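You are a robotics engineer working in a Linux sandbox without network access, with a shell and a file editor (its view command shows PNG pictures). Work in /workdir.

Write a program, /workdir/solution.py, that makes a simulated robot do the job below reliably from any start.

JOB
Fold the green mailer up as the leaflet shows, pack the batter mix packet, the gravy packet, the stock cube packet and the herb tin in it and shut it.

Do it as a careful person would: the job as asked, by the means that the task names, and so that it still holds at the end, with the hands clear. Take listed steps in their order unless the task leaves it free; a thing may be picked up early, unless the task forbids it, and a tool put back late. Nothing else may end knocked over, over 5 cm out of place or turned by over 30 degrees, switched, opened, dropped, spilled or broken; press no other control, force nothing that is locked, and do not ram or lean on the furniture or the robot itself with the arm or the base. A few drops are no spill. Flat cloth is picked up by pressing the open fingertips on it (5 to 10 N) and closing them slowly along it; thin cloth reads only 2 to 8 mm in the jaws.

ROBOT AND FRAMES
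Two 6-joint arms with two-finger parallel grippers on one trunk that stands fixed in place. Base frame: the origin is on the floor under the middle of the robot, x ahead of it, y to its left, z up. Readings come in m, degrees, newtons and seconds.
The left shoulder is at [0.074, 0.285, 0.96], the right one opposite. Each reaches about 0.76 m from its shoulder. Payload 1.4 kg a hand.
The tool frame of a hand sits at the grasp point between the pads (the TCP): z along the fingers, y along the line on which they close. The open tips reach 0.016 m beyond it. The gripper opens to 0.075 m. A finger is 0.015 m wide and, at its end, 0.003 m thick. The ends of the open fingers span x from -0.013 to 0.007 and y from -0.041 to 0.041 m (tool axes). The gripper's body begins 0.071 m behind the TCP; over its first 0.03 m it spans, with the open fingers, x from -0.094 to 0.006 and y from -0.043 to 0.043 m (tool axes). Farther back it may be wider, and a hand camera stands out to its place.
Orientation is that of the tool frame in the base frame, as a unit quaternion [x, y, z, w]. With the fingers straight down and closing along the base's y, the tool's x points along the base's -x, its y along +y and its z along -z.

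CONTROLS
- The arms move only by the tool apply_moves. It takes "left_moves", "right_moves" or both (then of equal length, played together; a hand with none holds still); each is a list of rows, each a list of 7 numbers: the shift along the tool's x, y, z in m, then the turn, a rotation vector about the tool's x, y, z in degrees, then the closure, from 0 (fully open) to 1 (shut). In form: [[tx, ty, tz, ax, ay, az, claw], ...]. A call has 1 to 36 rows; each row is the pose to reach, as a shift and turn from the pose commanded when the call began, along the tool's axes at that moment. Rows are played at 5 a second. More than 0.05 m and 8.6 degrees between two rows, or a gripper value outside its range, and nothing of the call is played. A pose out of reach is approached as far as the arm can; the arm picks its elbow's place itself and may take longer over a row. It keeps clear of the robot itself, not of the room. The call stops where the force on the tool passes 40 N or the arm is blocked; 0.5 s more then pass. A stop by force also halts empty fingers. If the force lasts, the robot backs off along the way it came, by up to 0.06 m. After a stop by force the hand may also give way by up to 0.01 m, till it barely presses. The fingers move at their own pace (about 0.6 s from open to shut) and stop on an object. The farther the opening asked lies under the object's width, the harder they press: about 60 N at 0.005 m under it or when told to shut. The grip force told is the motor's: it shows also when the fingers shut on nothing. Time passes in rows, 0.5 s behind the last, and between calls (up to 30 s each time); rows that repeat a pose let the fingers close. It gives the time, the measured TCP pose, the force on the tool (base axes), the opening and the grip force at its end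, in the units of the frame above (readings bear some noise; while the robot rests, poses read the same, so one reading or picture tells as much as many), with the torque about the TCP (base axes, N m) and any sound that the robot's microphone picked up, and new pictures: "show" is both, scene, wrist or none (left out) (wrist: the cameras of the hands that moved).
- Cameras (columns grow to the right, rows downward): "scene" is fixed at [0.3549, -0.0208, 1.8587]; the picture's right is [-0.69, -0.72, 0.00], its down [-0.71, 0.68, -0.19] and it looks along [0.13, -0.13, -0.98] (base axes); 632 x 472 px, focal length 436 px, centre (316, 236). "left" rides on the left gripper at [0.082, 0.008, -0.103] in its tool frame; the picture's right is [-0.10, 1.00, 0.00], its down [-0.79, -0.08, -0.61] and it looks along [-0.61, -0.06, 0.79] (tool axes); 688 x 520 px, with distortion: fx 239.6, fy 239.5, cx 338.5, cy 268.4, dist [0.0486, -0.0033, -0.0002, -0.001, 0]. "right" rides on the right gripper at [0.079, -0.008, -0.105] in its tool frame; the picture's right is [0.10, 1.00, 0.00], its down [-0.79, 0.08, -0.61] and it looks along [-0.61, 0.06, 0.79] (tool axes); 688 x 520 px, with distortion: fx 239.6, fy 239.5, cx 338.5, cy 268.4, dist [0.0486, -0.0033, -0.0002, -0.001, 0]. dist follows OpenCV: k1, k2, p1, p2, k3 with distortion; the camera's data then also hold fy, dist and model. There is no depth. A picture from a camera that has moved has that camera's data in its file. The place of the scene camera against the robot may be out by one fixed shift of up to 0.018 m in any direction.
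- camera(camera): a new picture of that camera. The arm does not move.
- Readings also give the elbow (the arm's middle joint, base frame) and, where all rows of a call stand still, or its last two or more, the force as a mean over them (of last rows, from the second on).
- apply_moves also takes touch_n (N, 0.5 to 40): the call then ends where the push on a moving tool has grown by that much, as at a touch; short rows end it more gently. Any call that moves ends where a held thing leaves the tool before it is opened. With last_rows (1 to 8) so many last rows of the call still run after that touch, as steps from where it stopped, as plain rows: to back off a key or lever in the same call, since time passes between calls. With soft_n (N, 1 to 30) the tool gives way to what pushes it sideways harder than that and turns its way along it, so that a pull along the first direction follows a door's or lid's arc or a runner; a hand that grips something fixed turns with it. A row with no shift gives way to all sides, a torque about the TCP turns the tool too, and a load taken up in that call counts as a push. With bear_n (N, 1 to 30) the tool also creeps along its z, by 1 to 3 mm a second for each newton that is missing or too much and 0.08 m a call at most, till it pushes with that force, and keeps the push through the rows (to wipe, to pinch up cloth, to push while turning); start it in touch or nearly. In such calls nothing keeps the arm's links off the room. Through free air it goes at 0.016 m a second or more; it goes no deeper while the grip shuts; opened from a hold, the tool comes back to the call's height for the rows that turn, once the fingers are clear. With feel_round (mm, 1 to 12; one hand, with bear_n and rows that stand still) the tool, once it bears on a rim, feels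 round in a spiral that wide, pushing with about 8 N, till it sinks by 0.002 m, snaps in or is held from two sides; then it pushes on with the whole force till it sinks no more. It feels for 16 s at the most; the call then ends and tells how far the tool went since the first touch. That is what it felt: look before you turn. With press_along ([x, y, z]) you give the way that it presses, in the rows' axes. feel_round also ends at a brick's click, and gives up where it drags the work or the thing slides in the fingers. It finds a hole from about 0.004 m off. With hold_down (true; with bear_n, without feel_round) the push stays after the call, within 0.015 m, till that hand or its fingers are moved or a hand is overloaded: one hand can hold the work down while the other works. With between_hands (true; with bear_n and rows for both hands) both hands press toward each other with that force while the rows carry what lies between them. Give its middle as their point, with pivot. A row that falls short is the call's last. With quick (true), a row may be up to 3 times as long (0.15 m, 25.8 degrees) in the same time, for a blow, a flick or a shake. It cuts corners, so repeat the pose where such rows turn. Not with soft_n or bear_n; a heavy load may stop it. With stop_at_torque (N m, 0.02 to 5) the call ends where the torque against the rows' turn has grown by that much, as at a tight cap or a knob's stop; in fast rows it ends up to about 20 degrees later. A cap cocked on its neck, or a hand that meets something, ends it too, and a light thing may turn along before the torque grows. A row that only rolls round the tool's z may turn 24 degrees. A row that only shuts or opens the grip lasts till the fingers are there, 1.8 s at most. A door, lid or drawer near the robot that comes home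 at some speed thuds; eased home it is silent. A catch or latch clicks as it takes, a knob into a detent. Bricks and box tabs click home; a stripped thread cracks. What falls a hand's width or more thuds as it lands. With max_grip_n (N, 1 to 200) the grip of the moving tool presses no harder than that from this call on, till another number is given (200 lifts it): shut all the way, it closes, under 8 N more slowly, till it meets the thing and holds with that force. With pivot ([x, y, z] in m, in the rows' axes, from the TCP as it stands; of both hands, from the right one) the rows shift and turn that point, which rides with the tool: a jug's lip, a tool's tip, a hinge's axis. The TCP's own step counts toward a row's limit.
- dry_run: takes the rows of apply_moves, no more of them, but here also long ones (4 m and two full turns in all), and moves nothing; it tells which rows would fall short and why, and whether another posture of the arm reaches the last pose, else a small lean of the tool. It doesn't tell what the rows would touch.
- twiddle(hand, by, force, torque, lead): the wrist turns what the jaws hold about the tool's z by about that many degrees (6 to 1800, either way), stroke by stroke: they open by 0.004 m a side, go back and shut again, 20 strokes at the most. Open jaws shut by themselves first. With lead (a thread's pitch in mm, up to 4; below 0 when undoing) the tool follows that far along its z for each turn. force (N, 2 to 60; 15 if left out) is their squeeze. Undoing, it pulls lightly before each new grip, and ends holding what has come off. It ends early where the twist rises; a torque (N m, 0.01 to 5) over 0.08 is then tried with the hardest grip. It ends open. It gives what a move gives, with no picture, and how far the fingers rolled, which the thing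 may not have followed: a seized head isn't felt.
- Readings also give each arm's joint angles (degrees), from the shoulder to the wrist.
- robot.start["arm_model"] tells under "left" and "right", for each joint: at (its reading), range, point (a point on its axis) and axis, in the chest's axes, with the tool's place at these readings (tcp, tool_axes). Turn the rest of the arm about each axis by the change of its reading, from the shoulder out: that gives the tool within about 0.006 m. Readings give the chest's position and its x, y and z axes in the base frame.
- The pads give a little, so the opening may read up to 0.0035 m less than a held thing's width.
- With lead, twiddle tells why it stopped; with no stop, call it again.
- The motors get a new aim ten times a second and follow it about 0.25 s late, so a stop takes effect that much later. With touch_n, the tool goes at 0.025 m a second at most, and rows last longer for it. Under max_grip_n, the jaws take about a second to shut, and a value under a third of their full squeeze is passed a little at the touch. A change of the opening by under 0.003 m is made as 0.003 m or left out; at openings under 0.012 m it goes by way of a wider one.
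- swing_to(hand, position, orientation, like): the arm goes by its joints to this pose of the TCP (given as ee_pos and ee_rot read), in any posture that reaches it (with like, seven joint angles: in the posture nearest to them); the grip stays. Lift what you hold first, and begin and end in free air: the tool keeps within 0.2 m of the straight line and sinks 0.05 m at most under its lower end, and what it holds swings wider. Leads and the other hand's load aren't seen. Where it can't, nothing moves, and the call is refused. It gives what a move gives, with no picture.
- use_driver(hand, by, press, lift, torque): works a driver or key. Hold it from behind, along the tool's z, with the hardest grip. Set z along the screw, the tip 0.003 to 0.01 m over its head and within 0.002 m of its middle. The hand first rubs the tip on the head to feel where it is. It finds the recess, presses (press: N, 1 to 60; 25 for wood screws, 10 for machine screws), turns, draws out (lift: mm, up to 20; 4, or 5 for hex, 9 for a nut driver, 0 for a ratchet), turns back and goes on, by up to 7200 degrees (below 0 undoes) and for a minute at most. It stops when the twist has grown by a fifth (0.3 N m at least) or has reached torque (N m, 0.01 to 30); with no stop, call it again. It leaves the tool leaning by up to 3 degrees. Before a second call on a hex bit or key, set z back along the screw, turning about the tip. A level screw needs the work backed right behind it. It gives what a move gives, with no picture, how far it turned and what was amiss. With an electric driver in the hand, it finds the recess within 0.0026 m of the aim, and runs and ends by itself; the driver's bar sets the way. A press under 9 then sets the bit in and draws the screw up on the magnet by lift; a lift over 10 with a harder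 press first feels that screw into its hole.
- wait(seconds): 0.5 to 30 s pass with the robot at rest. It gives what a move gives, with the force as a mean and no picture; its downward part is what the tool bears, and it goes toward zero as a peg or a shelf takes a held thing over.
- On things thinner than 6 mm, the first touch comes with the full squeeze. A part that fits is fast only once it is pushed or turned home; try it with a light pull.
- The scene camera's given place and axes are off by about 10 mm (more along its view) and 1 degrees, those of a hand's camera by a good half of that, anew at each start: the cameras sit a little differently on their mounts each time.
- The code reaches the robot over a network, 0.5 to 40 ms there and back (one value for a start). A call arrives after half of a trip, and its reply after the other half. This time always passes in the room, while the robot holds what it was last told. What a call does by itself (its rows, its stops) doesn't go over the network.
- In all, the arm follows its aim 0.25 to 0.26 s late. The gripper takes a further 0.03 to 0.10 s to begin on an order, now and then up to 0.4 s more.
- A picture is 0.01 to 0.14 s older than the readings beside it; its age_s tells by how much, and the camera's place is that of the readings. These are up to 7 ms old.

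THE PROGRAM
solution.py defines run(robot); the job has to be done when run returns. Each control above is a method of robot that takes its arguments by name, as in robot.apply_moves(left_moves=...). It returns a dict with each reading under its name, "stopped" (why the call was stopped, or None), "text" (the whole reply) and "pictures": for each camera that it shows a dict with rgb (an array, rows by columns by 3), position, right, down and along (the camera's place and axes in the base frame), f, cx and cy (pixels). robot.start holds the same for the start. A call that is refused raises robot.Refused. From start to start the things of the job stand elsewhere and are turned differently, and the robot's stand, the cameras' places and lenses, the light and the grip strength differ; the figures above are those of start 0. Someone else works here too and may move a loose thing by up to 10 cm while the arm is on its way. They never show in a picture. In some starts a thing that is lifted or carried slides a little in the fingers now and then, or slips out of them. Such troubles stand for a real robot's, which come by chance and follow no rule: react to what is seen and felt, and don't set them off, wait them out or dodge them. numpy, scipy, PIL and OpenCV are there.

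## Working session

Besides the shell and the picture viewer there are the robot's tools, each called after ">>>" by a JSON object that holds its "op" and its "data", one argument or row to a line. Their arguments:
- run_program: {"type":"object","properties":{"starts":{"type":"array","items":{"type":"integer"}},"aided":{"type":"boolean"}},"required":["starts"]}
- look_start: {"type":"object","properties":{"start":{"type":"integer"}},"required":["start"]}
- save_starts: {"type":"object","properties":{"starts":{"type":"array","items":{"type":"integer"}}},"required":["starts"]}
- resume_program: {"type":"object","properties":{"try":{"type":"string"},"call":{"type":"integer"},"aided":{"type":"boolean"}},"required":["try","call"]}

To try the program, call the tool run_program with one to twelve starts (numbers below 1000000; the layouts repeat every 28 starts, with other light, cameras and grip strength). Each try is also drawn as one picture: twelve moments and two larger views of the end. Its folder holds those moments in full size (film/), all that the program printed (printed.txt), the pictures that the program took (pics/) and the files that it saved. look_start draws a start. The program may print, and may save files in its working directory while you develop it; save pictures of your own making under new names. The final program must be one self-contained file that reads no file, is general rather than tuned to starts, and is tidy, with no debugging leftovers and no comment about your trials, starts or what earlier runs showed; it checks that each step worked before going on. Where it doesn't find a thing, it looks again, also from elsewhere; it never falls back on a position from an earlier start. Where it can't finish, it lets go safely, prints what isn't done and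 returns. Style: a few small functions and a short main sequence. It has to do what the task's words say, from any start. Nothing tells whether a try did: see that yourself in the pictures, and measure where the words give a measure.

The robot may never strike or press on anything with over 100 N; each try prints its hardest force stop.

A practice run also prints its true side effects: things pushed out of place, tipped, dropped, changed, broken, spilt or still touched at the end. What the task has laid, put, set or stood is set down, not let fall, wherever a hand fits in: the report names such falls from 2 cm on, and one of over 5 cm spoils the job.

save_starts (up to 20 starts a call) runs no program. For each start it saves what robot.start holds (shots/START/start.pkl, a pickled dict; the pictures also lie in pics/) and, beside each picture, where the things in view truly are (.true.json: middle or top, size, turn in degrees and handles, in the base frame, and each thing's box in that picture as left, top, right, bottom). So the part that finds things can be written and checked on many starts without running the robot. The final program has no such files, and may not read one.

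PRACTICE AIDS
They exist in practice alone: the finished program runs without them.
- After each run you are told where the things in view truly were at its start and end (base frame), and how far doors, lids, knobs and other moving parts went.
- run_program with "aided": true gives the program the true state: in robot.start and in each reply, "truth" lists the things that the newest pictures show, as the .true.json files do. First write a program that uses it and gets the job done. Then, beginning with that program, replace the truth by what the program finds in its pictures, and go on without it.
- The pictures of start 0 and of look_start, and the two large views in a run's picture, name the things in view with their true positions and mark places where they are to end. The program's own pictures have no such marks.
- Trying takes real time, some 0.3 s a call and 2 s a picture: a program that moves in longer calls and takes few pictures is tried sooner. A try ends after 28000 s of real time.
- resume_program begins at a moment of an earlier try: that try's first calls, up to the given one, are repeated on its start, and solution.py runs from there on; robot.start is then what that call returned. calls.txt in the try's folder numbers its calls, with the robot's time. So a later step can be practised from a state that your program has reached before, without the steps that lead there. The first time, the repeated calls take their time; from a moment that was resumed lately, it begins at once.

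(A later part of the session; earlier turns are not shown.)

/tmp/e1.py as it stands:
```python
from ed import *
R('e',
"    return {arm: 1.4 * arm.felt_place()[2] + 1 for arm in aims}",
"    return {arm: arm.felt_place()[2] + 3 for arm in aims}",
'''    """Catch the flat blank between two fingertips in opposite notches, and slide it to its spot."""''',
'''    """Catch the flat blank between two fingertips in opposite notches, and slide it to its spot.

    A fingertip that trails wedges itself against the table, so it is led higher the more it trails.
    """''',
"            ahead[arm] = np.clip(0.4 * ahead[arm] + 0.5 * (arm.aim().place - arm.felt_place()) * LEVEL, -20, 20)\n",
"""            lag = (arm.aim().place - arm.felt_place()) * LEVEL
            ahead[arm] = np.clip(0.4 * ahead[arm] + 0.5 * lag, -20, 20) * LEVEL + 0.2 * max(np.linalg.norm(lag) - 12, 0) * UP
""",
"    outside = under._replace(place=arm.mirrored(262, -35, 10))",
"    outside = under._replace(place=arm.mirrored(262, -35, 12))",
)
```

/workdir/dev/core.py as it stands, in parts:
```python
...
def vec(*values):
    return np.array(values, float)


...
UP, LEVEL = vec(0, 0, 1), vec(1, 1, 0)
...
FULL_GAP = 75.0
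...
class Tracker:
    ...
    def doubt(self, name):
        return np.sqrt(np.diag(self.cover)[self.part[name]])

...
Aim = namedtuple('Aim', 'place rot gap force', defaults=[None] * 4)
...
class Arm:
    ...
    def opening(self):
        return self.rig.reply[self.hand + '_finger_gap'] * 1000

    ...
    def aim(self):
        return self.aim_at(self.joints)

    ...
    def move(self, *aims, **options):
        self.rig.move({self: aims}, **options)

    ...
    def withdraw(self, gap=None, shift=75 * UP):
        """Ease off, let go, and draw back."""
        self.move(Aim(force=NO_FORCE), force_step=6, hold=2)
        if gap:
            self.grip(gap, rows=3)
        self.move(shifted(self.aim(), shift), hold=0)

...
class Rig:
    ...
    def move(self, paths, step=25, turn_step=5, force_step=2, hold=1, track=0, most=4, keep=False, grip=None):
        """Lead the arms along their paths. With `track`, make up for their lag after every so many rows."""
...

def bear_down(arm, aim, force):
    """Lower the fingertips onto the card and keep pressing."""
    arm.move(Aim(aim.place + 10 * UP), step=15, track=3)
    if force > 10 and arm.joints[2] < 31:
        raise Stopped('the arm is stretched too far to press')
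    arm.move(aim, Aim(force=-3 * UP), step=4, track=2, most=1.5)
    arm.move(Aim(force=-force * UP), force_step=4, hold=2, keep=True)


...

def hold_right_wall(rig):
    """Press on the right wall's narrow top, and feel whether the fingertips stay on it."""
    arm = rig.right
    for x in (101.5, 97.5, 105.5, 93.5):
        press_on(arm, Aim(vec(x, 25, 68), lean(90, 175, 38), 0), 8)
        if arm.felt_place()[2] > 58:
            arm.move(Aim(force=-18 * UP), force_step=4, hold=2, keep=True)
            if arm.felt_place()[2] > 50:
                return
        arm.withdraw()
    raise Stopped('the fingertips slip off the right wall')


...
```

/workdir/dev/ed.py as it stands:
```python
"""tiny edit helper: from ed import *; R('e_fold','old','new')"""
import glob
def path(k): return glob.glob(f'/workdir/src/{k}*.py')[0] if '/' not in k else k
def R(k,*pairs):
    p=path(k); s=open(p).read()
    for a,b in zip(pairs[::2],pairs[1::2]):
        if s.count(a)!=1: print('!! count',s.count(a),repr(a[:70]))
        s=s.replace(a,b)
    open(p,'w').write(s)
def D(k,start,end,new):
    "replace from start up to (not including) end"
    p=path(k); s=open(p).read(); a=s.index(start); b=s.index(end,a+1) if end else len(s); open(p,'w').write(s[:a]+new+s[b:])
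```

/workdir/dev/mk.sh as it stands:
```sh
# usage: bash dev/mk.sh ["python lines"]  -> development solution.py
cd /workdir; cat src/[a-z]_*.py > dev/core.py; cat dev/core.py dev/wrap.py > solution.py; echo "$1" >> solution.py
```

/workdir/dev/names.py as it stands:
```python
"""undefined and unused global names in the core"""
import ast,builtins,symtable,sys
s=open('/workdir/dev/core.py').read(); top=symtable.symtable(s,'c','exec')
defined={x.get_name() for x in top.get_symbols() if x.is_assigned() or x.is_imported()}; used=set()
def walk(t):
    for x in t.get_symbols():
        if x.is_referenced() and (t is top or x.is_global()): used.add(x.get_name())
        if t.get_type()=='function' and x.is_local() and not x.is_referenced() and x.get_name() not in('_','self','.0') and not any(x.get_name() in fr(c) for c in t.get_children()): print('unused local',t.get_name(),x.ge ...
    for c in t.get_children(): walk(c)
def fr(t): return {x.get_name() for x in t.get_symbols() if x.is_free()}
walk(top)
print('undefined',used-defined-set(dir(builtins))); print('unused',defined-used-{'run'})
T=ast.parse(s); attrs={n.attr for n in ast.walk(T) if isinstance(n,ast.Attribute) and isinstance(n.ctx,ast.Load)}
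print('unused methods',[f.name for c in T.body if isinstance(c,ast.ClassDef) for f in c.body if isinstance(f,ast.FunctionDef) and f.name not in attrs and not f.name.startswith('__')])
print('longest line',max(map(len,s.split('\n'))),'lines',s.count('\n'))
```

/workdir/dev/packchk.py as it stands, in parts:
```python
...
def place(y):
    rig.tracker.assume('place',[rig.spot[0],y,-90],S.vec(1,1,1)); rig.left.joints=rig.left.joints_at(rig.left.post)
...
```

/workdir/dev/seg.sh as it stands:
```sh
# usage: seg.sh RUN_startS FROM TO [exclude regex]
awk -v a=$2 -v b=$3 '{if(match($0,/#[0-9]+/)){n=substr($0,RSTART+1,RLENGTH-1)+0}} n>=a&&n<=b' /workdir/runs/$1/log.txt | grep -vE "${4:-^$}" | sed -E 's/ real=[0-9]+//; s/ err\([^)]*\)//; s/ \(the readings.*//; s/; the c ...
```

```bash
cd /workdir; for d in runs/13[12]_start*; do echo -n "$(basename $d): "; grep -E "hold_right_wall|bear_down r\((9|10)[0-9] 2[0-9] " $d/log.txt | sed -E 's/^#[0-9]+ //; s/hold_right_wall/H/; s/bear_down/b/; s/ g[0-9]+//' | grep -E "^H" | cut -c1-60 | tr '\n' '|'; echo; done
```

```text
131_start60: H r(103 24 62) e(1 -1 -6) F(1 0 20) RT=94 RI=86 |H r(104 24 63) e(2 -1 -5) F(1 -1 20) |
131_start69: H r(103 23 61) e(2 -2 -7) F(2 0 20) RT=87 RI=92 |H r(104 24 60) e(3 -1 -8) F(1 2 18) |
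131_start77: H r(102 22 61) e(1 -3 -7) F(0 0 17) RT=89 RI=90 |H r(105 23 60) e(3 -2 -8) F(2 -1 20) |
131_start79: 
131_start82: H r(104 24 62) e(3 -1 -6) F(3 -2 21) |H r(105 25 60) e(3 0 -8) F(0 1 19) |
131_start84: H r(103 25 63) e(1 0 -5) F(3 -1 22) RT=94 RI=86 |H r(104 26 63) e(2 1 -5) F(3 0 20) |
131_start87: H r(105 22 61) e(3 -3 -7) F(0 -1 18) |H r(105 23 61) e(3 -2 -7) F(1 -1 18) |
131_start90: 
131_start91: H r(102 27 63) e(1 2 -5) F(0 -1 20) RT=94 RI=86 |H r(104 24 63) e(3 -1 -5) F(3 0 22) |
131_start92: H r(106 21 59) e(4 -4 -9) F(1 -1 18) |H r(106 21 58) e(4 -4 -10) F(2 2 19) |
131_start93: H r(104 22 60) e(3 -3 -8) F(0 -2 21) RT=92 RI=88 |H r(103 25 60) e(2 0 -8) F(0 1 19) |
131_start95: H r(105 22 59) e(3 -3 -9) F(1 -1 18) |H r(105 22 59) e(3 -3 -9) F(3 -1 19) |
132_start100: H r(103 23 61) e(1 -2 -7) F(0 0 20) RT=94 RI=86 |H r(104 21 61) e(3 -4 -7) F(1 0 20) |
132_start102: H r(105 22 59) e(3 -3 -9) F(1 -2 17) |H r(105 23 58) e(4 -2 -10) F(3 0 18) |H r(107 23 58) e(5 -2 -10) F(2 1 18) |
132_start103: H r(103 20 62) e(1 -5 -6) F(1 1 20) |H r(102 21 61) e(1 -4 -7) F(0 2 19) |
132_start104: 
132_start60: H r(103 25 63) e(2 0 -5) F(1 0 20) RT=88 RI=92 |H r(104 24 63) e(3 -1 -5) F(4 -2 22) |
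132_start73: H r(104 23 61) e(3 -2 -7) F(1 1 18) |H r(104 22 61) e(3 -3 -7) F(0 1 18) |
132_start79: H r(104 22 62) e(2 -3 -6) F(1 -1 20) |H r(103 24 62) e(2 -1 -6) F(2 1 20) |
132_start81: H r(104 26 62) e(3 1 -6) F(1 -1 19) RT=89 RI=90 |H r(105 25 62) e(3 0 -6) F(2 -1 20) |
132_start83: H r(104 21 59) e(3 -4 -9) F(1 1 18) |H r(101 18 57) e(4 -7 -11) F(2 0 19) |
132_start90: H r(105 22 60) e(4 -3 -8) F(-1 -1 20) RT=87 RI=93 |H r(104 25 61) e(3 0 -7) F(2 1 20) |
132_start96: H r(103 24 61) e(1 -1 -7) F(1 -2 18) RT=95 RI=85 |H r(105 23 62) e(3 -2 -6) F(2 0 21) |
132_start98: H r(106 24 60) e(4 -1 -8) F(0 -1 17) |H r(106 23 58) e(4 -2 -10) F(0 0 18) |
```

```bash
cd /workdir/dev; cp /tmp/e1.py ./e1.py; python3 e1.py; cd ..; for s in 79 83 98; do echo "--- $s"; a=$(grep -m1 -E "^== .*swing_lid_shut" runs/132_start$s/log.txt | sed -E 's/== #([0-9]+).*/\1/'); bash dev/seg.sh 132_start$s $a 2000 'LOOK|bear_down' | cut -c1-125; done
```

```text
--- 79
== #826 STEP fold the tuck flap and shut the lid t=1105
== #826 swing_lid_shut 0 t=1105
== #826 crease_tuck 0 t=1105
#835 hold_right_wall r(104 22 62) e(2 -3 -6) F(1 -1 20) g0 
#841 crease_tuck l(10 74 212) e(0 1 3) F(-1 1 1) g52 
#842 grip l(10 72 212) e(0 -1 2) F(-1 -1 4) g2 Tk=10
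#849 crease_tuck l(10 65 195) e(0 -2 -2) F(-1 -2 4) g2 Tk=87 
#851 crease_tuck l(9 68 204) e(-1 1 1) F(-1 0 0) g2 Lid=-4 Tk=61 
#854 withdraw<crease_tuck l(-6 21 248) e(1 5 9) F(0 1 1) g30 Lid=-1 Tk=47 
#870 hold_right_wall r(103 24 62) e(2 -1 -6) F(2 1 20) g0 
#871 travel<approach l(27 92 251) e(2 -3 0) F(0 -3 -2) g64 IK!3
#874 swing_lid_shut l(26 82 222) e(1 1 0) F(0 2 0) g64 
#881 swing_lid_shut l(23 82 172) e(-2 10 1) F(0 -3 4) g64 Tk=144 
   !#882 stopped stopped in row 8 (left hand): the held thing left the tool
#883 swing_lid_shut l(21 40 145) e(-4 -4 -13) F(0 4 1) g38 B=91 Lid=3 
#884 swing_lid_shut l(18 -33 96) e(-7 -1 -4) F(1 3 1) g37 M+(0 -3 1 t0) Lid=62 Tk=128 
#885 swing_lid_shut l(19 -49 77) e(-6 7 -6) F(-1 -1 2) g60 Lid=85 Tk=94 
#886 swing_lid_shut l(18 -64 63) e(-7 1 -4) F(-1 2 9) g75 Lid=91 Tk=89 
== #913 END t=1229
--- 83
== #889 STEP fold the tuck flap and shut the lid t=1232
== #889 swing_lid_shut 0 t=1232
== #889 crease_tuck 0 t=1232
#898 hold_right_wall r(104 21 59) e(3 -4 -9) F(1 1 18) g0 
#904 crease_tuck l(10 71 211) e(0 1 1) F(1 1 2) g52 
#905 grip l(10 68 210) e(0 -1 0) F(-1 0 2) g2 Tk=9
#912 crease_tuck l(10 64 192) e(0 -2 -5) F(-3 0 3) g2 B=88 Lid=-4 Tk=88 
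#914 crease_tuck l(9 65 202) e(-1 0 -1) F(-1 -1 0) g2 Tk=60 
#917 withdraw<crease_tuck l(-7 20 248) e(0 6 9) F(1 2 1) g30 Lid=-1 Tk=46 
#933 withdraw<hold_right_wall r(113 18 43) e(11 -7 -25) F(1 0 0) g0 
#943 hold_right_wall r(101 18 57) e(4 -7 -11) F(2 0 19) g0 
#944 travel<approach l(32 96 248) e(7 0 -3) F(0 -1 0) g64 IK!4
#947 swing_lid_shut l(28 85 222) e(3 2 -1) F(0 2 0) g64 
#954 swing_lid_shut l(24 86 173) e(-1 14 2) F(-1 -2 4) g64 Lid=-4 Tk=142 
   !#955 stopped stopped in row 8 (left hand): the held thing left the tool
#956 swing_lid_shut l(21 38 142) e(-4 -7 -16) F(1 3 0) g38 B=91 Lid=3 
#957 swing_lid_shut l(17 -38 95) e(-8 -6 -5) F(0 2 1) g37 Lid=63 Tk=124 
#958 swing_lid_shut l(18 -55 77) e(-7 1 -6) F(-1 0 2) g60 Lid=84 Tk=95 
#959 swing_lid_shut l(17 -64 61) e(-8 2 -6) F(0 2 8) g75 Lid=91 Tk=89 
== #986 END t=1367
--- 98
== #907 STEP fold the tuck flap and shut the lid t=1223
== #907 swing_lid_shut 0 t=1223
== #907 crease_tuck 0 t=1223
#916 hold_right_wall r(106 24 60) e(4 -1 -8) F(0 -1 17) g0 
#922 crease_tuck l(9 66 209) e(-1 -1 0) F(-1 -1 -1) g53 
#923 grip l(9 66 209) e(-1 -2 0) F(-1 -1 3) g2 Tk=8
#930 crease_tuck l(9 65 195) e(-1 -1 -2) F(-3 -2 4) g2 B=88 Lid=-4 Tk=88 
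#932 crease_tuck l(7 66 204) e(-3 1 1) F(-2 -1 0) g2 Tk=61 
#935 withdraw<crease_tuck l(-6 17 249) e(1 3 9) F(2 2 1) g30 B=89 Lid=-1 Tk=46 
#951 hold_right_wall r(106 23 58) e(4 -2 -10) F(0 0 18) g0 
#952 travel<approach l(29 91 252) e(4 -2 1) F(0 -3 -2) g64 IK!2
#955 swing_lid_shut l(26 80 222) e(1 1 -1) F(0 3 1) g64 
#962 swing_lid_shut l(24 82 171) e(-1 10 -1) F(-1 -3 3) g64 Lid=-3 Tk=143 
   !#963 stopped stopped in row 8 (left hand): the held thing left the tool
#964 swing_lid_shut l(19 39 144) e(-6 -6 -14) F(1 4 2) g37 Lid=3 
#965 swing_lid_shut l(17 -36 95) e(-8 -4 -6) F(0 4 2) g37 Lid=65 Tk=128 
#966 swing_lid_shut l(18 -53 76) e(-7 3 -6) F(-1 -1 3) g60 Lid=86 Tk=94 
#967 swing_lid_shut l(18 -65 64) e(-7 0 -3) F(-1 1 9) g75 Lid=91 Tk=89 
== #994 END t=1346
```

```bash
cd /workdir/dev; cat > e1.py <<'EOF'
from ed import *
R('e',
"""            with suppress(Stopped):
                arm.withdraw(min(arm.opening() + 27, FULL_GAP) * (arm.opening() > 1), 20 * UP - 70 * arm.aim().rot[:, 2])
""",
"""            place, rot = arm.aim()[:2]
            rise = max(210 - place[2], 20) if place[2] > 110 else 20
            with suppress(Stopped):
                arm.withdraw(min(arm.opening() + 27, FULL_GAP) * (arm.opening() > 1), rise * UP - 70 * rot[:, 2])
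""",
"for x in (101.5, 97.5, 105.5, 93.5):","for x in (100.5, 96.5, 104.5, 92.5):",
"arm.move(Aim(force=-18 * UP), force_step=4, hold=2, keep=True)","arm.move(Aim(force=vec(-1.5, 0, -14)), force_step=3, hold=2, keep=True)",
"""            ahead[arm] = np.clip(0.4 * ahead[arm] + 0.5 * lag, -20, 20) * LEVEL + 0.2 * max(np.linalg.norm(lag) - 12, 0) * UP
""",
"""            ahead[arm] = np.clip(0.4 * ahead[arm] + 0.5 * lag, -20, 20)
            ahead[arm][2] = 0.2 * max(np.linalg.norm(lag) - 12, 0)
""",
)
R('c',"""    def doubt(self, name):
        return np.sqrt(np.diag(self.cover)[self.part[name]])

""","")
EOF
python3 e1.py; cd ..; python3 dev/names.py; grep -n "\.doubt(" dev/*.py | head -3; bash dev/mk.sh "STOP=r'^raise_front'"
```

```text
unused local arm_balls gap
unused local arm_balls s
unused local make_rim number
unused local outlines name
unused local __init__ reply
unused local in_rows k
unused local in_rows n
unused local play wanted
unused local slide_blank effort
unused local lead rot
unused local genexpr notch
unused local carrying held
unused local swing_lid_shut effort
unused local fit_top view
unused local fit_top item
unused local astride_item place
unused local astride_item crosswise
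undefined set()
unused {'name', 'bound'}
unused methods ['doubt']
longest line 132 lines 1950
```

>>> {"op": "run_program", "data": {
  "starts": [104,60,79,90,100,91,95,76,105,106,107,108],
  "aided": true
}}

```text
start 104: the program ran to its end; ended at 55 s after 41 calls; force stops 0; side effects: none; picture: runs/133_start104/film.png
truly, at the start (base frame, m): green mailer middle [0.34, 0.195, 0.741], turned -93.0 degrees; batter mix packet middle [0.244, -0.121, 0.755], turned -1.0 degrees; green mailer inside top [0.344, 0.195, 0.743], turned -93.0 degrees; gravy packet middle [0.239, -0.195, 0.754], turned -7.0 degrees; stock cube packet middle [0.233, -0.269, 0.753], turned -2.0 degrees; herb tin middle [0.227, -0.343, 0.754], turned -8.0 degrees; small steel tray middle [0.236, -0.229, 0.746], turned -5.0 degrees; green mailer right front ear middle [0.235, 0.066, 0.741], turned to -0.0 degrees (shut 90.0, open 0.0); green mailer right outer wall middle [0.333, 0.054, 0.741], turned to 0.0 degrees (shut 90.0, open 0.0); green mailer right wall top middle [0.331, 0.019, 0.741], turned to 0.0 degrees (shut 90.0, open 0.0); green mailer right inner wall middle [0.329, -0.017, 0.741], turned to 0.0 degrees (shut 90.0, open 0.0); green mailer front wall middle [0.242, 0.201, 0.741], turned to 0.0 degrees (shut 90.0, open 0.0); green mailer right back ear middle [0.431, 0.055, 0.741], turned to 0.0 degrees (shut 90.0, open 0.0); green mailer back wall middle [0.439, 0.19, 0.741], turned to -0.0 degrees (shut 90.0, open 0.0); green mailer left front ear middle [0.25, 0.335, 0.741], turned to -0.0 degrees (shut 90.0, open 0.0); green mailer left outer wall middle [0.348, 0.336, 0.741], turned to 0.0 degrees (shut 90.0, open 0.0)
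truly, at the end (base frame, m): green mailer middle [0.365, 0.257, 0.742], turned -90.0 degrees; batter mix packet middle [0.244, -0.121, 0.755], turned -1.0 degrees; green mailer inside top [0.369, 0.257, 0.743], turned -90.0 degrees; gravy packet middle [0.239, -0.195, 0.754], turned -7.0 degrees; stock cube packet middle [0.233, -0.269, 0.753], turned -2.0 degrees; herb tin middle [0.227, -0.343, 0.754], turned -8.0 degrees; green mailer right inner wall middle [0.364, 0.045, 0.742], turned to 0.0 degrees (shut 90.0, open 0.0); green mailer left wall top middle [0.367, 0.434, 0.742], turned to -0.1 degrees (shut 90.0, open 0.0); green mailer right wall top middle [0.364, 0.08, 0.742], turned to 0.0 degrees (shut 90.0, open 0.0); green mailer left inner wall middle [0.367, 0.469, 0.742], turned to 0.1 degrees (shut 90.0, open 0.0); green mailer left outer wall middle [0.366, 0.398, 0.742], turned to 0.0 degrees (shut 90.0, open 0.0); green mailer right outer wall middle [0.364, 0.116, 0.742], turned to -0.0 degrees (shut 90.0, open 0.0); green mailer right front ear middle [0.267, 0.123, 0.742], turned to 0.0 degrees (shut 90.0, open 0.0); green mailer left front ear middle [0.269, 0.393, 0.742], turned to 0.0 degrees (shut 90.0, open 0.0); green mailer left back ear middle [0.464, 0.391, 0.742], turned to 0.0 degrees (shut 90.0, open 0.0); green mailer right back ear middle [0.462, 0.122, 0.742], turned to 0.0 degrees (shut 90.0, open 0.0)
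truly, parts that move: green mailer right front ear turns from 90 (shut) to 0 (open) degrees: -0 at the start, -0 to -0 on the way, 0 at the end; green mailer right outer wall turns from 90 (shut) to 0 (open) degrees: 0 at the start, 0 to 0 on the way, -0 at the end; green mailer right wall top turns from 90 (shut) to 0 (open) degrees: 0 at the start, 0 to 0 on the way, 0 at the end; green mailer right inner wall turns from 90 (shut) to 0 (open) degrees: 0 at the start, 0 to 0 on the way, 0 at the end; green mailer front wall turns from 90 (shut) to 0 (open) degrees: 0 at the start, 0 to 0 on the way, 0 at the end; green mailer right back ear turns from 90 (shut) to 0 (open) degrees: 0 at the start, 0 to 0 on the way, 0 at the end; green mailer back wall turns from 90 (shut) to 0 (open) degrees: -0 at the start, -0 to -0 on the way, -0 at the end; green mailer left front ear turns from 90 (shut) to 0 (open) degrees: -0 at the start, -0 to -0 on the way, 0 at the end
== #41 raise_front 0 t=55 real=78

start 60: the program ran to its end; ended at 71 s after 50 calls; force stops 0; side effects: none; picture: runs/133_start60/film.png
truly, at the start (base frame, m): green mailer middle [0.298, 0.075, 0.741], turned -42.0 degrees; batter mix packet middle [0.422, -0.267, 0.755], turned 45.0 degrees; green mailer inside top [0.3, 0.078, 0.743], turned -42.0 degrees; gravy packet middle [0.471, -0.322, 0.754], turned 40.0 degrees; stock cube packet middle [0.52, -0.377, 0.753], turned 44.0 degrees; herb tin middle [0.57, -0.432, 0.754], turned 39.0 degrees; green mailer front wall middle [0.232, 0.002, 0.741], turned to 0.0 degrees (shut 90.0, open 0.0); green mailer right front ear middle [0.332, -0.087, 0.741], turned to -0.0 degrees (shut 90.0, open 0.0); green mailer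 right outer wall middle [0.402, -0.019, 0.741], turned to 0.0 degrees (shut 90.0, open 0.0); green mailer back wall middle [0.364, 0.149, 0.741], turned to -0.0 degrees (shut 90.0, open 0.0); green mailer left front ear middle [0.132, 0.093, 0.741], turned to -0.0 degrees (shut 90.0, open 0.0); green mailer left outer wall middle [0.193, 0.17, 0.741], turned to 0.0 degrees (shut 90.0, open 0.0); green mailer right wall top middle [0.429, -0.043, 0.741], turned to 0.0 degrees (shut 90.0, open 0.0); small steel tray middle [0.494, -0.347, 0.746], turned 42.0 degrees; green mailer right back ear middle [0.463, 0.058, 0.741], turned to 0.0 degrees (shut 90.0, open 0.0); green mailer left wall top middle [0.166, 0.194, 0.741], turned to 0.0 degrees (shut 90.0, open 0.0)
truly, at the end (base frame, m): green mailer middle [0.391, 0.181, 0.742], turned -91.0 degrees; batter mix packet middle [0.422, -0.267, 0.755], turned 45.0 degrees; green mailer inside top [0.395, 0.181, 0.743], turned -91.0 degrees; gravy packet middle [0.471, -0.322, 0.754], turned 40.0 degrees; stock cube packet middle [0.52, -0.377, 0.753], turned 44.0 degrees; herb tin middle [0.57, -0.432, 0.754], turned 39.0 degrees; green mailer right inner wall middle [0.388, -0.031, 0.742], turned to 0.0 degrees (shut 90.0, open 0.0); green mailer right wall top middle [0.388, 0.004, 0.742], turned to 0.0 degrees (shut 90.0, open 0.0); green mailer left wall top middle [0.393, 0.358, 0.742], turned to -0.0 degrees (shut 90.0, open 0.0); green mailer left outer wall middle [0.393, 0.322, 0.742], turned to 0.0 degrees (shut 90.0, open 0.0); green mailer right outer wall middle [0.389, 0.04, 0.742], turned to -0.0 degrees (shut 90.0, open 0.0); green mailer left inner wall middle [0.394, 0.393, 0.742], turned to 0.0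 degrees (shut 90.0, open 0.0); green mailer right front ear middle [0.291, 0.048, 0.742], turned to 0.0 degrees (shut 90.0, open 0.0); green mailer left front ear middle [0.295, 0.318, 0.742], turned to 0.0 degrees (shut 90.0, open 0.0); green mailer left back ear middle [0.49, 0.315, 0.742], turned to 0.0 degrees (shut 90.0, open 0.0); green mailer right back ear middle [0.486, 0.045, 0.742], turned to 0.0 degrees (shut 90.0, open 0.0)
truly, parts that move: green mailer front wall turns from 90 (shut) to 0 (open) degrees: 0 at the start, 0 to 0 on the way, 0 at the end; green mailer right front ear turns from 90 (shut) to 0 (open) degrees: -0 at the start, -0 to -0 on the way, 0 at the end; green mailer right outer wall turns from 90 (shut) to 0 (open) degrees: 0 at the start, 0 to 0 on the way, -0 at the end; green mailer back wall turns from 90 (shut) to 0 (open) degrees: -0 at the start, -0 to -0 on the way, -0 at the end; green mailer left front ear turns from 90 (shut) to 0 (open) degrees: -0 at the start, -0 to -0 on the way, 0 at the end; green mailer left outer wall turns from 90 (shut) to 0 (open) degrees: 0 at the start, 0 to 0 on the way, 0 at the end; green mailer right wall top turns from 90 (shut) to 0 (open) degrees: 0 at the start, 0 to 0.1 on the way, 0 at the end; green mailer right back ear turns from 90 (shut) to 0 (open) degrees: 0 at the start, 0 to 0 on the way, 0 at the end
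== #50 raise_front 0 t=71 real=111

start 79: the program ran to its end; ended at 92 s after 71 calls; force stops 0; side effects: none; picture: runs/133_start79/film.png
truly, at the start (base frame, m): green mailer middle [0.483, 0.165, 0.741], turned -150.0 degrees; batter mix packet middle [0.577, -0.483, 0.755], turned -173.0 degrees; green mailer inside top [0.485, 0.162, 0.743], turned -150.0 degrees; gravy packet middle [0.572, -0.409, 0.754], turned -179.0 degrees; stock cube packet middle [0.568, -0.335, 0.753], turned -174.0 degrees; herb tin middle [0.563, -0.261, 0.754], turned -180.0 degrees; green mailer right inner wall middle [0.299, 0.06, 0.741], turned to 0.0 degrees (shut 90.0, open 0.0); green mailer right wall top middle [0.329, 0.077, 0.741], turned to 0.0 degrees (shut 90.0, open 0.0); green mailer right outer wall middle [0.36, 0.095, 0.741], turned to 0.0 degrees (shut 90.0, open 0.0); green mailer right front ear middle [0.317, 0.183, 0.741], turned to -0.0 degrees (shut 90.0, open 0.0); green mailer right back ear middle [0.414, 0.014, 0.741], turned to 0.0 degrees (shut 90.0, open 0.0); green mailer right lid wing middle [0.476, -0.067, 0.741], turned to 0.0 degrees (shut 90.0, open 0.0); green mailer front wall middle [0.433, 0.251, 0.741], turned to 0.0 degrees (shut 90.0, open 0.0); green mailer back wall middle [0.532, 0.079, 0.741], turned to -0.0 degrees (shut 90.0, open 0.0); green mailer lid middle [0.58, -0.005, 0.741], turned to 0.0 degrees (shut 90.0, open 0.0); green mailer tuck flap middle [0.627, -0.086, 0.741], turned to -0.0 degrees (shut 90.0, open 0.0)
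truly, at the end (base frame, m): green mailer middle [0.387, 0.176, 0.742], turned -89.0 degrees; batter mix packet middle [0.577, -0.483, 0.755], turned -173.0 degrees; green mailer inside top [0.391, 0.176, 0.743], turned -89.0 degrees; gravy packet middle [0.572, -0.409, 0.754], turned -179.0 degrees; stock cube packet middle [0.568, -0.335, 0.753], turned -174.0 degrees; herb tin middle [0.563, -0.261, 0.754], turned -180.0 degrees; green mailer right inner wall middle [0.39, -0.036, 0.742], turned to 0.0 degrees (shut 90.0, open 0.0); green mailer right wall top middle [0.39, -0.001, 0.742], turned to 0.1 degrees (shut 90.0, open 0.0); green mailer left wall top middle [0.384, 0.353, 0.742], turned to 0.0 degrees (shut 90.0, open 0.0); green mailer right outer wall middle [0.389, 0.035, 0.742], turned to -0.0 degrees (shut 90.0, open 0.0); green mailer left inner wall middle [0.383, 0.388, 0.742], turned to 0.0 degrees (shut 90.0, open 0.0); green mailer left outer wall middle [0.384, 0.317, 0.742], turned to 0.2 degrees (shut 90.0, open 0.0); green mailer right front ear middle [0.291, 0.039, 0.742], turned to -0.0 degrees (shut 90.0, open 0.0); green mailer left front ear middle [0.287, 0.309, 0.742], turned to 0.9 degrees (shut 90.0, open 0.0); green mailer left back ear middle [0.482, 0.312, 0.742], turned to 0.0 degrees (shut 90.0, open 0.0); green mailer right back ear middle [0.487, 0.042, 0.742], turned to 0.3 degrees (shut 90.0, open 0.0)
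truly, parts that move: green mailer right inner wall turns from 90 (shut) to 0 (open) degrees: 0 at the start, 0 to 0 on the way, 0 at the end; green mailer right wall top turns from 90 (shut) to 0 (open) degrees: 0 at the start, 0 to 0.1 on the way, 0.1 at the end; green mailer right outer wall turns from 90 (shut) to 0 (open) degrees: 0 at the start, -0.1 to 0.1 on the way, -0 at the end; green mailer right front ear turns from 90 (shut) to 0 (open) degrees: -0 at the start, -0 to -0 on the way, -0 at the end; green mailer right back ear turns from 90 (shut) to 0 (open) degrees: 0 at the start, -0.1 to 0.3 on the way, 0.3 at the end; green mailer right lid wing turns from 90 (shut) to 0 (open) degrees: 0 at the start, 0 to 0 on the way, 0 at the end; green mailer front wall turns from 90 (shut) to 0 (open) degrees: 0 at the start, 0 to 0.1 on the way, 0.1 at the end; green mailer back wall turns from 90 (shut) to 0 (open) degrees: -0 at the start, -0 to -0 on the way, -0 at the end
== #71 raise_front 0 t=92 real=145

start 90: the program ran to its end; ended at 58 s after 42 calls; force stops 0; side effects: none; picture: runs/133_start90/film.png
truly, at the start (base frame, m): green mailer middle [0.395, 0.168, 0.741], turned -118.0 degrees; batter mix packet middle [0.295, -0.181, 0.755], turned 42.0 degrees; green mailer inside top [0.399, 0.167, 0.743], turned -118.0 degrees; gravy packet middle [0.341, -0.239, 0.754], turned 37.0 degrees; stock cube packet middle [0.388, -0.296, 0.753], turned 41.0 degrees; herb tin middle [0.434, -0.354, 0.754], turned 36.0 degrees; green mailer right front ear middle [0.246, 0.095, 0.741], turned to -0.0 degrees (shut 90.0, open 0.0); green mailer right outer wall middle [0.329, 0.044, 0.741], turned to 0.0 degrees (shut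 90.0, open 0.0); green mailer right wall top middle [0.313, 0.012, 0.741], turned to 0.0 degrees (shut 90.0, open 0.0); green mailer right inner wall middle [0.296, -0.019, 0.741], turned to 0.0 degrees (shut 90.0, open 0.0); green mailer right back ear middle [0.419, 0.003, 0.741], turned to 0.0 degrees (shut 90.0, open 0.0); green mailer front wall middle [0.308, 0.214, 0.741], turned to 0.0 degrees (shut 90.0, open 0.0); small steel tray middle [0.363, -0.265, 0.746], turned 39.0 degrees; green mailer back wall middle [0.483, 0.122, 0.741], turned to -0.0 degrees (shut 90.0, open 0.0); green mailer right lid wing middle [0.513, -0.031, 0.741], turned to 0.0 degrees (shut 90.0, open 0.0); green mailer left front ear middle [0.372, 0.333, 0.741], turned to -0.0 degrees (shut 90.0, open 0.0)
truly, at the end (base frame, m): green mailer middle [0.378, 0.176, 0.742], turned -95.0 degrees; batter mix packet middle [0.295, -0.181, 0.755], turned 42.0 degrees; green mailer inside top [0.382, 0.176, 0.743], turned -95.0 degrees; gravy packet middle [0.341, -0.239, 0.754], turned 37.0 degrees; green mailer right inner wall middle [0.359, -0.035, 0.742], turned to 0.0 degrees (shut 90.0, open 0.0); green mailer right wall top middle [0.362, 0.0, 0.742], turned to 0.0 degrees (shut 90.0, open 0.0); green mailer right outer wall middle [0.365, 0.036, 0.742], turned to -0.0 degrees (shut 90.0, open 0.0); green mailer left wall top middle [0.394, 0.353, 0.742], turned to 0.0 degrees (shut 90.0, open 0.0); green mailer left inner wall middle [0.397, 0.388, 0.742], turned to 0.0 degrees (shut 90.0, open 0.0); green mailer left outer wall middle [0.391, 0.317, 0.742], turned to -0.0 degrees (shut 90.0, open 0.0); green mailer right front ear middle [0.268, 0.051, 0.742], turned to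 0.0 degrees (shut 90.0, open 0.0); green mailer left front ear middle [0.293, 0.32, 0.742], turned to -0.0 degrees (shut 90.0, open 0.0); green mailer right back ear middle [0.463, 0.033, 0.742], turned to 0.1 degrees (shut 90.0, open 0.0); green mailer left back ear middle [0.487, 0.302, 0.742], turned to 0.0 degrees (shut 90.0, open 0.0); green mailer front wall middle [0.279, 0.185, 0.742], turned to 0.0 degrees (shut 90.0, open 0.0); green mailer right lid wing middle [0.564, 0.038, 0.742], turned to 0.0 degrees (shut 90.0, open 0.0)
truly, parts that move: green mailer right front ear turns from 90 (shut) to 0 (open) degrees: -0 at the start, -0 to -0 on the way, 0 at the end; green mailer right outer wall turns from 90 (shut) to 0 (open) degrees: 0 at the start, 0 to 0 on the way, -0 at the end; green mailer right wall top turns from 90 (shut) to 0 (open) degrees: 0 at the start, 0 to 0 on the way, 0 at the end; green mailer right inner wall turns from 90 (shut) to 0 (open) degrees: 0 at the start, 0 to 0 on the way, 0 at the end; green mailer right back ear turns from 90 (shut) to 0 (open) degrees: 0 at the start, 0 to 0.1 on the way, 0.1 at the end; green mailer front wall turns from 90 (shut) to 0 (open) degrees: 0 at the start, 0 to 0 on the way, 0 at the end; green mailer back wall turns from 90 (shut) to 0 (open) degrees: -0 at the start, -0 to -0 on the way, -0 at the end; green mailer right lid wing turns from 90 (shut) to 0 (open) degrees: 0 at the start, 0 to 0 on the way, 0 at the end
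== #42 raise_front 0 t=58 real=82

start 100: the program ran to its end; ended at 94 s after 68 calls; force stops 0; side effects: none; picture: runs/133_start100/film.png
truly, at the start (base frame, m): green mailer middle [0.331, 0.18, 0.741], turned -143.0 degrees; batter mix packet middle [0.404, -0.259, 0.755], turned 94.0 degrees; green mailer inside top [0.333, 0.177, 0.743], turned -143.0 degrees; gravy packet middle [0.478, -0.258, 0.754], turned 89.0 degrees; stock cube packet middle [0.552, -0.256, 0.753], turned 93.0 degrees; herb tin middle [0.626, -0.255, 0.754], turned 88.0 degrees; green mailer back wall middle [0.39, 0.1, 0.741], turned to -0.0 degrees (shut 90.0, open 0.0); green mailer right back ear middle [0.281, 0.021, 0.741], turned to 0.0 degrees (shut 90.0, open 0.0); green mailer right outer wall middle [0.218, 0.096, 0.741], turned to -0.0 degrees (shut 90.0, open 0.0); green mailer right wall top middle [0.189, 0.075, 0.741], turned to -0.0 degrees (shut 90.0, open 0.0); green mailer lid middle [0.448, 0.022, 0.741], turned to 0.0 degrees (shut 90.0, open 0.0); green mailer right lid wing middle [0.351, -0.051, 0.741], turned to 0.0 degrees (shut 90.0, open 0.0); green mailer right inner wall middle [0.16, 0.054, 0.741], turned to -0.0 degrees (shut 90.0, open 0.0); green mailer front wall middle [0.272, 0.259, 0.741], turned to 0.0 degrees (shut 90.0, open 0.0); green mailer right front ear middle [0.164, 0.178, 0.741], turned to -0.0 degrees (shut 90.0, open 0.0); green mailer left back ear middle [0.498, 0.182, 0.741], turned to 0.0 degrees (shut 90.0, open 0.0)
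truly, at the end (base frame, m): green mailer middle [0.379, 0.183, 0.742], turned -90.0 degrees; green mailer inside top [0.383, 0.183, 0.743], turned -90.0 degrees; gravy packet middle [0.478, -0.258, 0.754], turned 89.0 degrees; stock cube packet middle [0.552, -0.256, 0.753], turned 93.0 degrees; herb tin middle [0.626, -0.255, 0.754], turned 88.0 degrees; green mailer right inner wall middle [0.379, -0.03, 0.742], turned to 0.0 degrees (shut 90.0, open 0.0); green mailer right wall top middle [0.379, 0.006, 0.742], turned to 0.0 degrees (shut 90.0, open 0.0); green mailer left wall top middle [0.379, 0.359, 0.742], turned to 0.0 degrees (shut 90.0, open 0.0); green mailer right outer wall middle [0.379, 0.042, 0.742], turned to -0.0 degrees (shut 90.0, open 0.0); green mailer left inner wall middle [0.379, 0.395, 0.743], turned to 0.0 degrees (shut 90.0, open 0.0); green mailer left outer wall middle [0.379, 0.324, 0.742], turned to 0.8 degrees (shut 90.0, open 0.0); green mailer right front ear middle [0.281, 0.048, 0.742], turned to 0.0 degrees (shut 90.0, open 0.0); green mailer left front ear middle [0.282, 0.318, 0.742], turned to 0.0 degrees (shut 90.0, open 0.0); green mailer left back ear middle [0.477, 0.317, 0.742], turned to 0.0 degrees (shut 90.0, open 0.0); green mailer right back ear middle [0.477, 0.047, 0.742], turned to 0.1 degrees (shut 90.0, open 0.0); green mailer front wall middle [0.28, 0.183, 0.742], turned to 0.0 degrees (shut 90.0, open 0.0)
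truly, parts that move: green mailer back wall turns from 90 (shut) to 0 (open) degrees: -0 at the start, -0 to -0 on the way, -0 at the end; green mailer right back ear turns from 90 (shut) to 0 (open) degrees: 0 at the start, 0 to 0.1 on the way, 0.1 at the end; green mailer right outer wall turns from 90 (shut) to 0 (open) degrees: -0 at the start, -0 to -0 on the way, -0 at the end; green mailer right wall top turns from 90 (shut) to 0 (open) degrees: -0 at the start, -0 to -0 on the way, 0 at the end; green mailer lid turns from 90 (shut) to 0 (open) degrees: 0 at the start, 0 to 0 on the way, 0 at the end; green mailer right lid wing turns from 90 (shut) to 0 (open) degrees: 0 at the start, 0 to 0.1 on the way, 0.1 at the end; green mailer right inner wall turns from 90 (shut) to 0 (open) degrees: -0 at the start, -0 to -0 on the way, 0 at the end; green mailer front wall turns from 90 (shut) to 0 (open) degrees: 0 at the start, 0 to 0 on the way, 0 at the end
== #68 raise_front 0 t=94 real=142

start 91: the program ran to its end; ended at 95 s after 71 calls; force stops 0; side effects: none; picture: runs/133_start91/film.png
truly, at the start (base frame, m): green mailer middle [0.451, 0.272, 0.741], turned -142.0 degrees; batter mix packet middle [0.659, -0.172, 0.755], turned -89.0 degrees; green mailer inside top [0.453, 0.269, 0.743], turned -142.0 degrees; gravy packet middle [0.585, -0.17, 0.754], turned -94.0 degrees; stock cube packet middle [0.511, -0.167, 0.753], turned -90.0 degrees; herb tin middle [0.437, -0.164, 0.754], turned -95.0 degrees; green mailer right outer wall middle [0.339, 0.185, 0.741], turned to 0.0 degrees (shut 90.0, open 0.0); green mailer right wall top middle [0.311, 0.163, 0.741], turned to 0.0 degrees (shut 90.0, open 0.0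); green mailer right back ear middle [0.404, 0.112, 0.741], turned to 0.0 degrees (shut 90.0, open 0.0); green mailer right inner wall middle [0.283, 0.141, 0.741], turned to 0.0 degrees (shut 90.0, open 0.0); green mailer right front ear middle [0.284, 0.266, 0.741], turned to -0.0 degrees (shut 90.0, open 0.0); green mailer back wall middle [0.512, 0.194, 0.741], turned to -0.0 degrees (shut 90.0, open 0.0); green mailer right lid wing middle [0.477, 0.042, 0.741], turned to 0.0 degrees (shut 90.0, open 0.0); green mailer front wall middle [0.39, 0.35, 0.741], turned to 0.0 degrees (shut 90.0, open 0.0); green mailer lid middle [0.572, 0.117, 0.741], turned to 0.0 degrees (shut 90.0, open 0.0); green mailer left outer wall middle [0.562, 0.359, 0.741], turned to 0.0 degrees (shut 90.0, open 0.0)
truly, at the end (base frame, m): green mailer middle [0.369, 0.173, 0.742], turned -89.0 degrees; batter mix packet middle [0.659, -0.172, 0.755], turned -89.0 degrees; green mailer inside top [0.373, 0.173, 0.743], turned -89.0 degrees; gravy packet middle [0.585, -0.17, 0.754], turned -94.0 degrees; stock cube packet middle [0.511, -0.167, 0.753], turned -90.0 degrees; herb tin middle [0.437, -0.164, 0.754], turned -95.0 degrees; green mailer right inner wall middle [0.372, -0.04, 0.742], turned to 0.0 degrees (shut 90.0, open 0.0); green mailer right wall top middle [0.371, -0.004, 0.742], turned to 0.1 degrees (shut 90.0, open 0.0); green mailer right outer wall middle [0.371, 0.032, 0.742], turned to -0.0 degrees (shut 90.0, open 0.0); green mailer left wall top middle [0.366, 0.349, 0.742], turned to 0.0 degrees (shut 90.0, open 0.0); green mailer left inner wall middle [0.366, 0.385, 0.743], turned to 0.0 degrees (shut 90.0, open 0.0); green mailer right front ear middle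 [0.273, 0.036, 0.742], turned to -0.0 degrees (shut 90.0, open 0.0); green mailer left outer wall middle [0.367, 0.313, 0.742], turned to 0.6 degrees (shut 90.0, open 0.0); green mailer left front ear middle [0.269, 0.306, 0.742], turned to 0.0 degrees (shut 90.0, open 0.0); green mailer left back ear middle [0.465, 0.309, 0.742], turned to 0.0 degrees (shut 90.0, open 0.0); green mailer right back ear middle [0.468, 0.039, 0.742], turned to 0.0 degrees (shut 90.0, open 0.0)
truly, parts that move: green mailer right outer wall turns from 90 (shut) to 0 (open) degrees: 0 at the start, 0 to 0 on the way, -0 at the end; green mailer right wall top turns from 90 (shut) to 0 (open) degrees: 0 at the start, 0 to 0.1 on the way, 0.1 at the end; green mailer right back ear turns from 90 (shut) to 0 (open) degrees: 0 at the start, 0 to 0 on the way, 0 at the end; green mailer right inner wall turns from 90 (shut) to 0 (open) degrees: 0 at the start, 0 to 0 on the way, 0 at the end; green mailer right front ear turns from 90 (shut) to 0 (open) degrees: -0 at the start, -0 to -0 on the way, -0 at the end; green mailer back wall turns from 90 (shut) to 0 (open) degrees: -0 at the start, -0 to -0 on the way, -0 at the end; green mailer right lid wing turns from 90 (shut) to 0 (open) degrees: 0 at the start, 0 to 0 on the way, 0 at the end; green mailer front wall turns from 90 (shut) to 0 (open) degrees: 0 at the start, 0 to 0 on the way, 0 at the end
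== #71 raise_front 0 t=95 real=147

start 95: the program ran to its end; ended at 60 s after 43 calls; force stops 0; side effects: none; picture: runs/133_start95/film.png
truly, at the start (base frame, m): green mailer middle [0.302, 0.125, 0.741], turned -92.0 degrees; batter mix packet middle [0.468, -0.428, 0.755], turned -157.0 degrees; green mailer inside top [0.306, 0.125, 0.743], turned -92.0 degrees; gravy packet middle [0.443, -0.359, 0.754], turned -162.0 degrees; stock cube packet middle [0.418, -0.289, 0.753], turned -158.0 degrees; herb tin middle [0.393, -0.219, 0.754], turned -163.0 degrees; green mailer right outer wall middle [0.297, -0.016, 0.741], turned to 0.0 degrees (shut 90.0, open 0.0); green mailer right wall top middle [0.296, -0.052, 0.741], turned to 0.0 degrees (shut 90.0, open 0.0); green mailer right front ear middle [0.2, -0.007, 0.741], turned to -0.0 degrees (shut 90.0, open 0.0); green mailer right inner wall middle [0.295, -0.087, 0.741], turned to 0.0 degrees (shut 90.0, open 0.0); green mailer right back ear middle [0.395, -0.013, 0.741], turned to 0.0 degrees (shut 90.0, open 0.0); green mailer front wall middle [0.203, 0.128, 0.741], turned to 0.0 degrees (shut 90.0, open 0.0); green mailer back wall middle [0.401, 0.122, 0.741], turned to -0.0 degrees (shut 90.0, open 0.0); green mailer right lid wing middle [0.496, -0.003, 0.741], turned to 0.0 degrees (shut 90.0, open 0.0); green mailer lid middle [0.498, 0.119, 0.741], turned to 0.0 degrees (shut 90.0, open 0.0); green mailer left outer wall middle [0.306, 0.266, 0.741], turned to 0.0 degrees (shut 90.0, open 0.0)
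truly, at the end (base frame, m): green mailer middle [0.397, 0.19, 0.742], turned -93.0 degrees; batter mix packet middle [0.468, -0.428, 0.755], turned -157.0 degrees; green mailer inside top [0.401, 0.19, 0.743], turned -93.0 degrees; gravy packet middle [0.443, -0.359, 0.754], turned -162.0 degrees; stock cube packet middle [0.418, -0.289, 0.753], turned -158.0 degrees; green mailer right inner wall middle [0.387, -0.022, 0.742], turned to 0.0 degrees (shut 90.0, open 0.0); green mailer right wall top middle [0.389, 0.013, 0.742], turned to 0.0 degrees (shut 90.0, open 0.0); green mailer left wall top middle [0.405, 0.367, 0.742], turned to 0.0 degrees (shut 90.0, open 0.0); green mailer right outer wall middle [0.391, 0.049, 0.742], turned to 0.0 degrees (shut 90.0, open 0.0); green mailer left inner wall middle [0.407, 0.402, 0.742], turned to 0.1 degrees (shut 90.0, open 0.0); green mailer left outer wall middle [0.403, 0.331, 0.742], turned to 0.0 degrees (shut 90.0, open 0.0); green mailer right front ear middle [0.293, 0.06, 0.742], turned to 0.0 degrees (shut 90.0, open 0.0); green mailer left front ear middle [0.305, 0.329, 0.742], turned to 0.0 degrees (shut 90.0, open 0.0); green mailer left back ear middle [0.501, 0.32, 0.742], turned to 0.0 degrees (shut 90.0, open 0.0); green mailer right back ear middle [0.489, 0.051, 0.742], turned to 0.0 degrees (shut 90.0, open 0.0); green mailer front wall middle [0.298, 0.194, 0.742], turned to 0.0 degrees (shut 90.0, open 0.0)
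truly, parts that move: green mailer right outer wall turns from 90 (shut) to 0 (open) degrees: 0 at the start, 0 to 0 on the way, 0 at the end; green mailer right wall top turns from 90 (shut) to 0 (open) degrees: 0 at the start, 0 to 0 on the way, 0 at the end; green mailer right front ear turns from 90 (shut) to 0 (open) degrees: -0 at the start, -0 to -0 on the way, 0 at the end; green mailer right inner wall turns from 90 (shut) to 0 (open) degrees: 0 at the start, 0 to 0 on the way, 0 at the end; green mailer right back ear turns from 90 (shut) to 0 (open) degrees: 0 at the start, 0 to 0.1 on the way, 0 at the end; green mailer front wall turns from 90 (shut) to 0 (open) degrees: 0 at the start, 0 to 0 on the way, 0 at the end; green mailer back wall turns from 90 (shut) to 0 (open) degrees: -0 at the start, -0 to -0 on the way, -0 at the end; green mailer right lid wing turns from 90 (shut) to 0 (open) degrees: 0 at the start, 0 to 0 on the way, 0 at the end
== #43 raise_front 0 t=60 real=89

start 76: the program ran to its end; ended at 57 s after 39 calls; force stops 0; side effects: none; picture: runs/133_start76/film.png
truly, at the start (base frame, m): green mailer middle [0.34, 0.195, 0.741], turned -93.0 degrees; batter mix packet middle [0.244, -0.121, 0.755], turned -1.0 degrees; green mailer inside top [0.344, 0.195, 0.743], turned -93.0 degrees; gravy packet middle [0.239, -0.195, 0.754], turned -7.0 degrees; stock cube packet middle [0.233, -0.269, 0.753], turned -2.0 degrees; herb tin middle [0.227, -0.343, 0.754], turned -8.0 degrees; green mailer right outer wall middle [0.333, 0.054, 0.741], turned to 0.0 degrees (shut 90.0, open 0.0); green mailer right wall top middle [0.331, 0.019, 0.741], turned to 0.0 degrees (shut 90.0, open 0.0); green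 mailer right front ear middle [0.235, 0.066, 0.741], turned to -0.0 degrees (shut 90.0, open 0.0); small steel tray middle [0.236, -0.229, 0.746], turned -5.0 degrees; green mailer right inner wall middle [0.329, -0.017, 0.741], turned to 0.0 degrees (shut 90.0, open 0.0); green mailer front wall middle [0.242, 0.201, 0.741], turned to 0.0 degrees (shut 90.0, open 0.0); green mailer right back ear middle [0.431, 0.055, 0.741], turned to 0.0 degrees (shut 90.0, open 0.0); green mailer back wall middle [0.439, 0.19, 0.741], turned to -0.0 degrees (shut 90.0, open 0.0); green mailer right lid wing middle [0.531, 0.063, 0.741], turned to 0.0 degrees (shut 90.0, open 0.0); green mailer left outer wall middle [0.348, 0.336, 0.741], turned to 0.0 degrees (shut 90.0, open 0.0)
truly, at the end (base frame, m): green mailer middle [0.365, 0.22, 0.742], turned -88.0 degrees; batter mix packet middle [0.244, -0.121, 0.755], turned -1.0 degrees; green mailer inside top [0.369, 0.221, 0.743], turned -88.0 degrees; gravy packet middle [0.239, -0.195, 0.754], turned -7.0 degrees; stock cube packet middle [0.233, -0.269, 0.753], turned -2.0 degrees; herb tin middle [0.227, -0.343, 0.754], turned -8.0 degrees; green mailer right inner wall middle [0.373, 0.008, 0.742], turned to 0.0 degrees (shut 90.0, open 0.0); green mailer right wall top middle [0.372, 0.044, 0.742], turned to 0.0 degrees (shut 90.0, open 0.0); green mailer right outer wall middle [0.37, 0.08, 0.742], turned to -0.0 degrees (shut 90.0, open 0.0); green mailer left wall top middle [0.358, 0.397, 0.742], turned to 0.0 degrees (shut 90.0, open 0.0); green mailer left inner wall middle [0.357, 0.433, 0.742], turned to 0.0 degrees (shut 90.0, open 0.0); green mailer right front ear middle [0.272, 0.082, 0.742], turned to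 -0.0 degrees (shut 90.0, open 0.0); green mailer left outer wall middle [0.359, 0.361, 0.742], turned to -0.0 degrees (shut 90.0, open 0.0); green mailer left front ear middle [0.262, 0.352, 0.742], turned to 0.0 degrees (shut 90.0, open 0.0); green mailer left back ear middle [0.457, 0.359, 0.742], turned to 0.0 degrees (shut 90.0, open 0.0); green mailer right back ear middle [0.468, 0.089, 0.742], turned to 0.0 degrees (shut 90.0, open 0.0)
truly, parts that move: green mailer right outer wall turns from 90 (shut) to 0 (open) degrees: 0 at the start, 0 to 0 on the way, -0 at the end; green mailer right wall top turns from 90 (shut) to 0 (open) degrees: 0 at the start, 0 to 0 on the way, 0 at the end; green mailer right front ear turns from 90 (shut) to 0 (open) degrees: -0 at the start, -0 to -0 on the way, -0 at the end; green mailer right inner wall turns from 90 (shut) to 0 (open) degrees: 0 at the start, 0 to 0 on the way, 0 at the end; green mailer front wall turns from 90 (shut) to 0 (open) degrees: 0 at the start, 0 to 0 on the way, 0 at the end; green mailer right back ear turns from 90 (shut) to 0 (open) degrees: 0 at the start, 0 to 0 on the way, 0 at the end; green mailer back wall turns from 90 (shut) to 0 (open) degrees: -0 at the start, -0 to -0 on the way, -0 at the end; green mailer right lid wing turns from 90 (shut) to 0 (open) degrees: 0 at the start, 0 to 0 on the way, 0 at the end
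== #39 raise_front 0 t=57 real=80

start 105: the program ran to its end; ended at 60 s after 44 calls; force stops 0; side effects: none; picture: runs/133_start105/film.png
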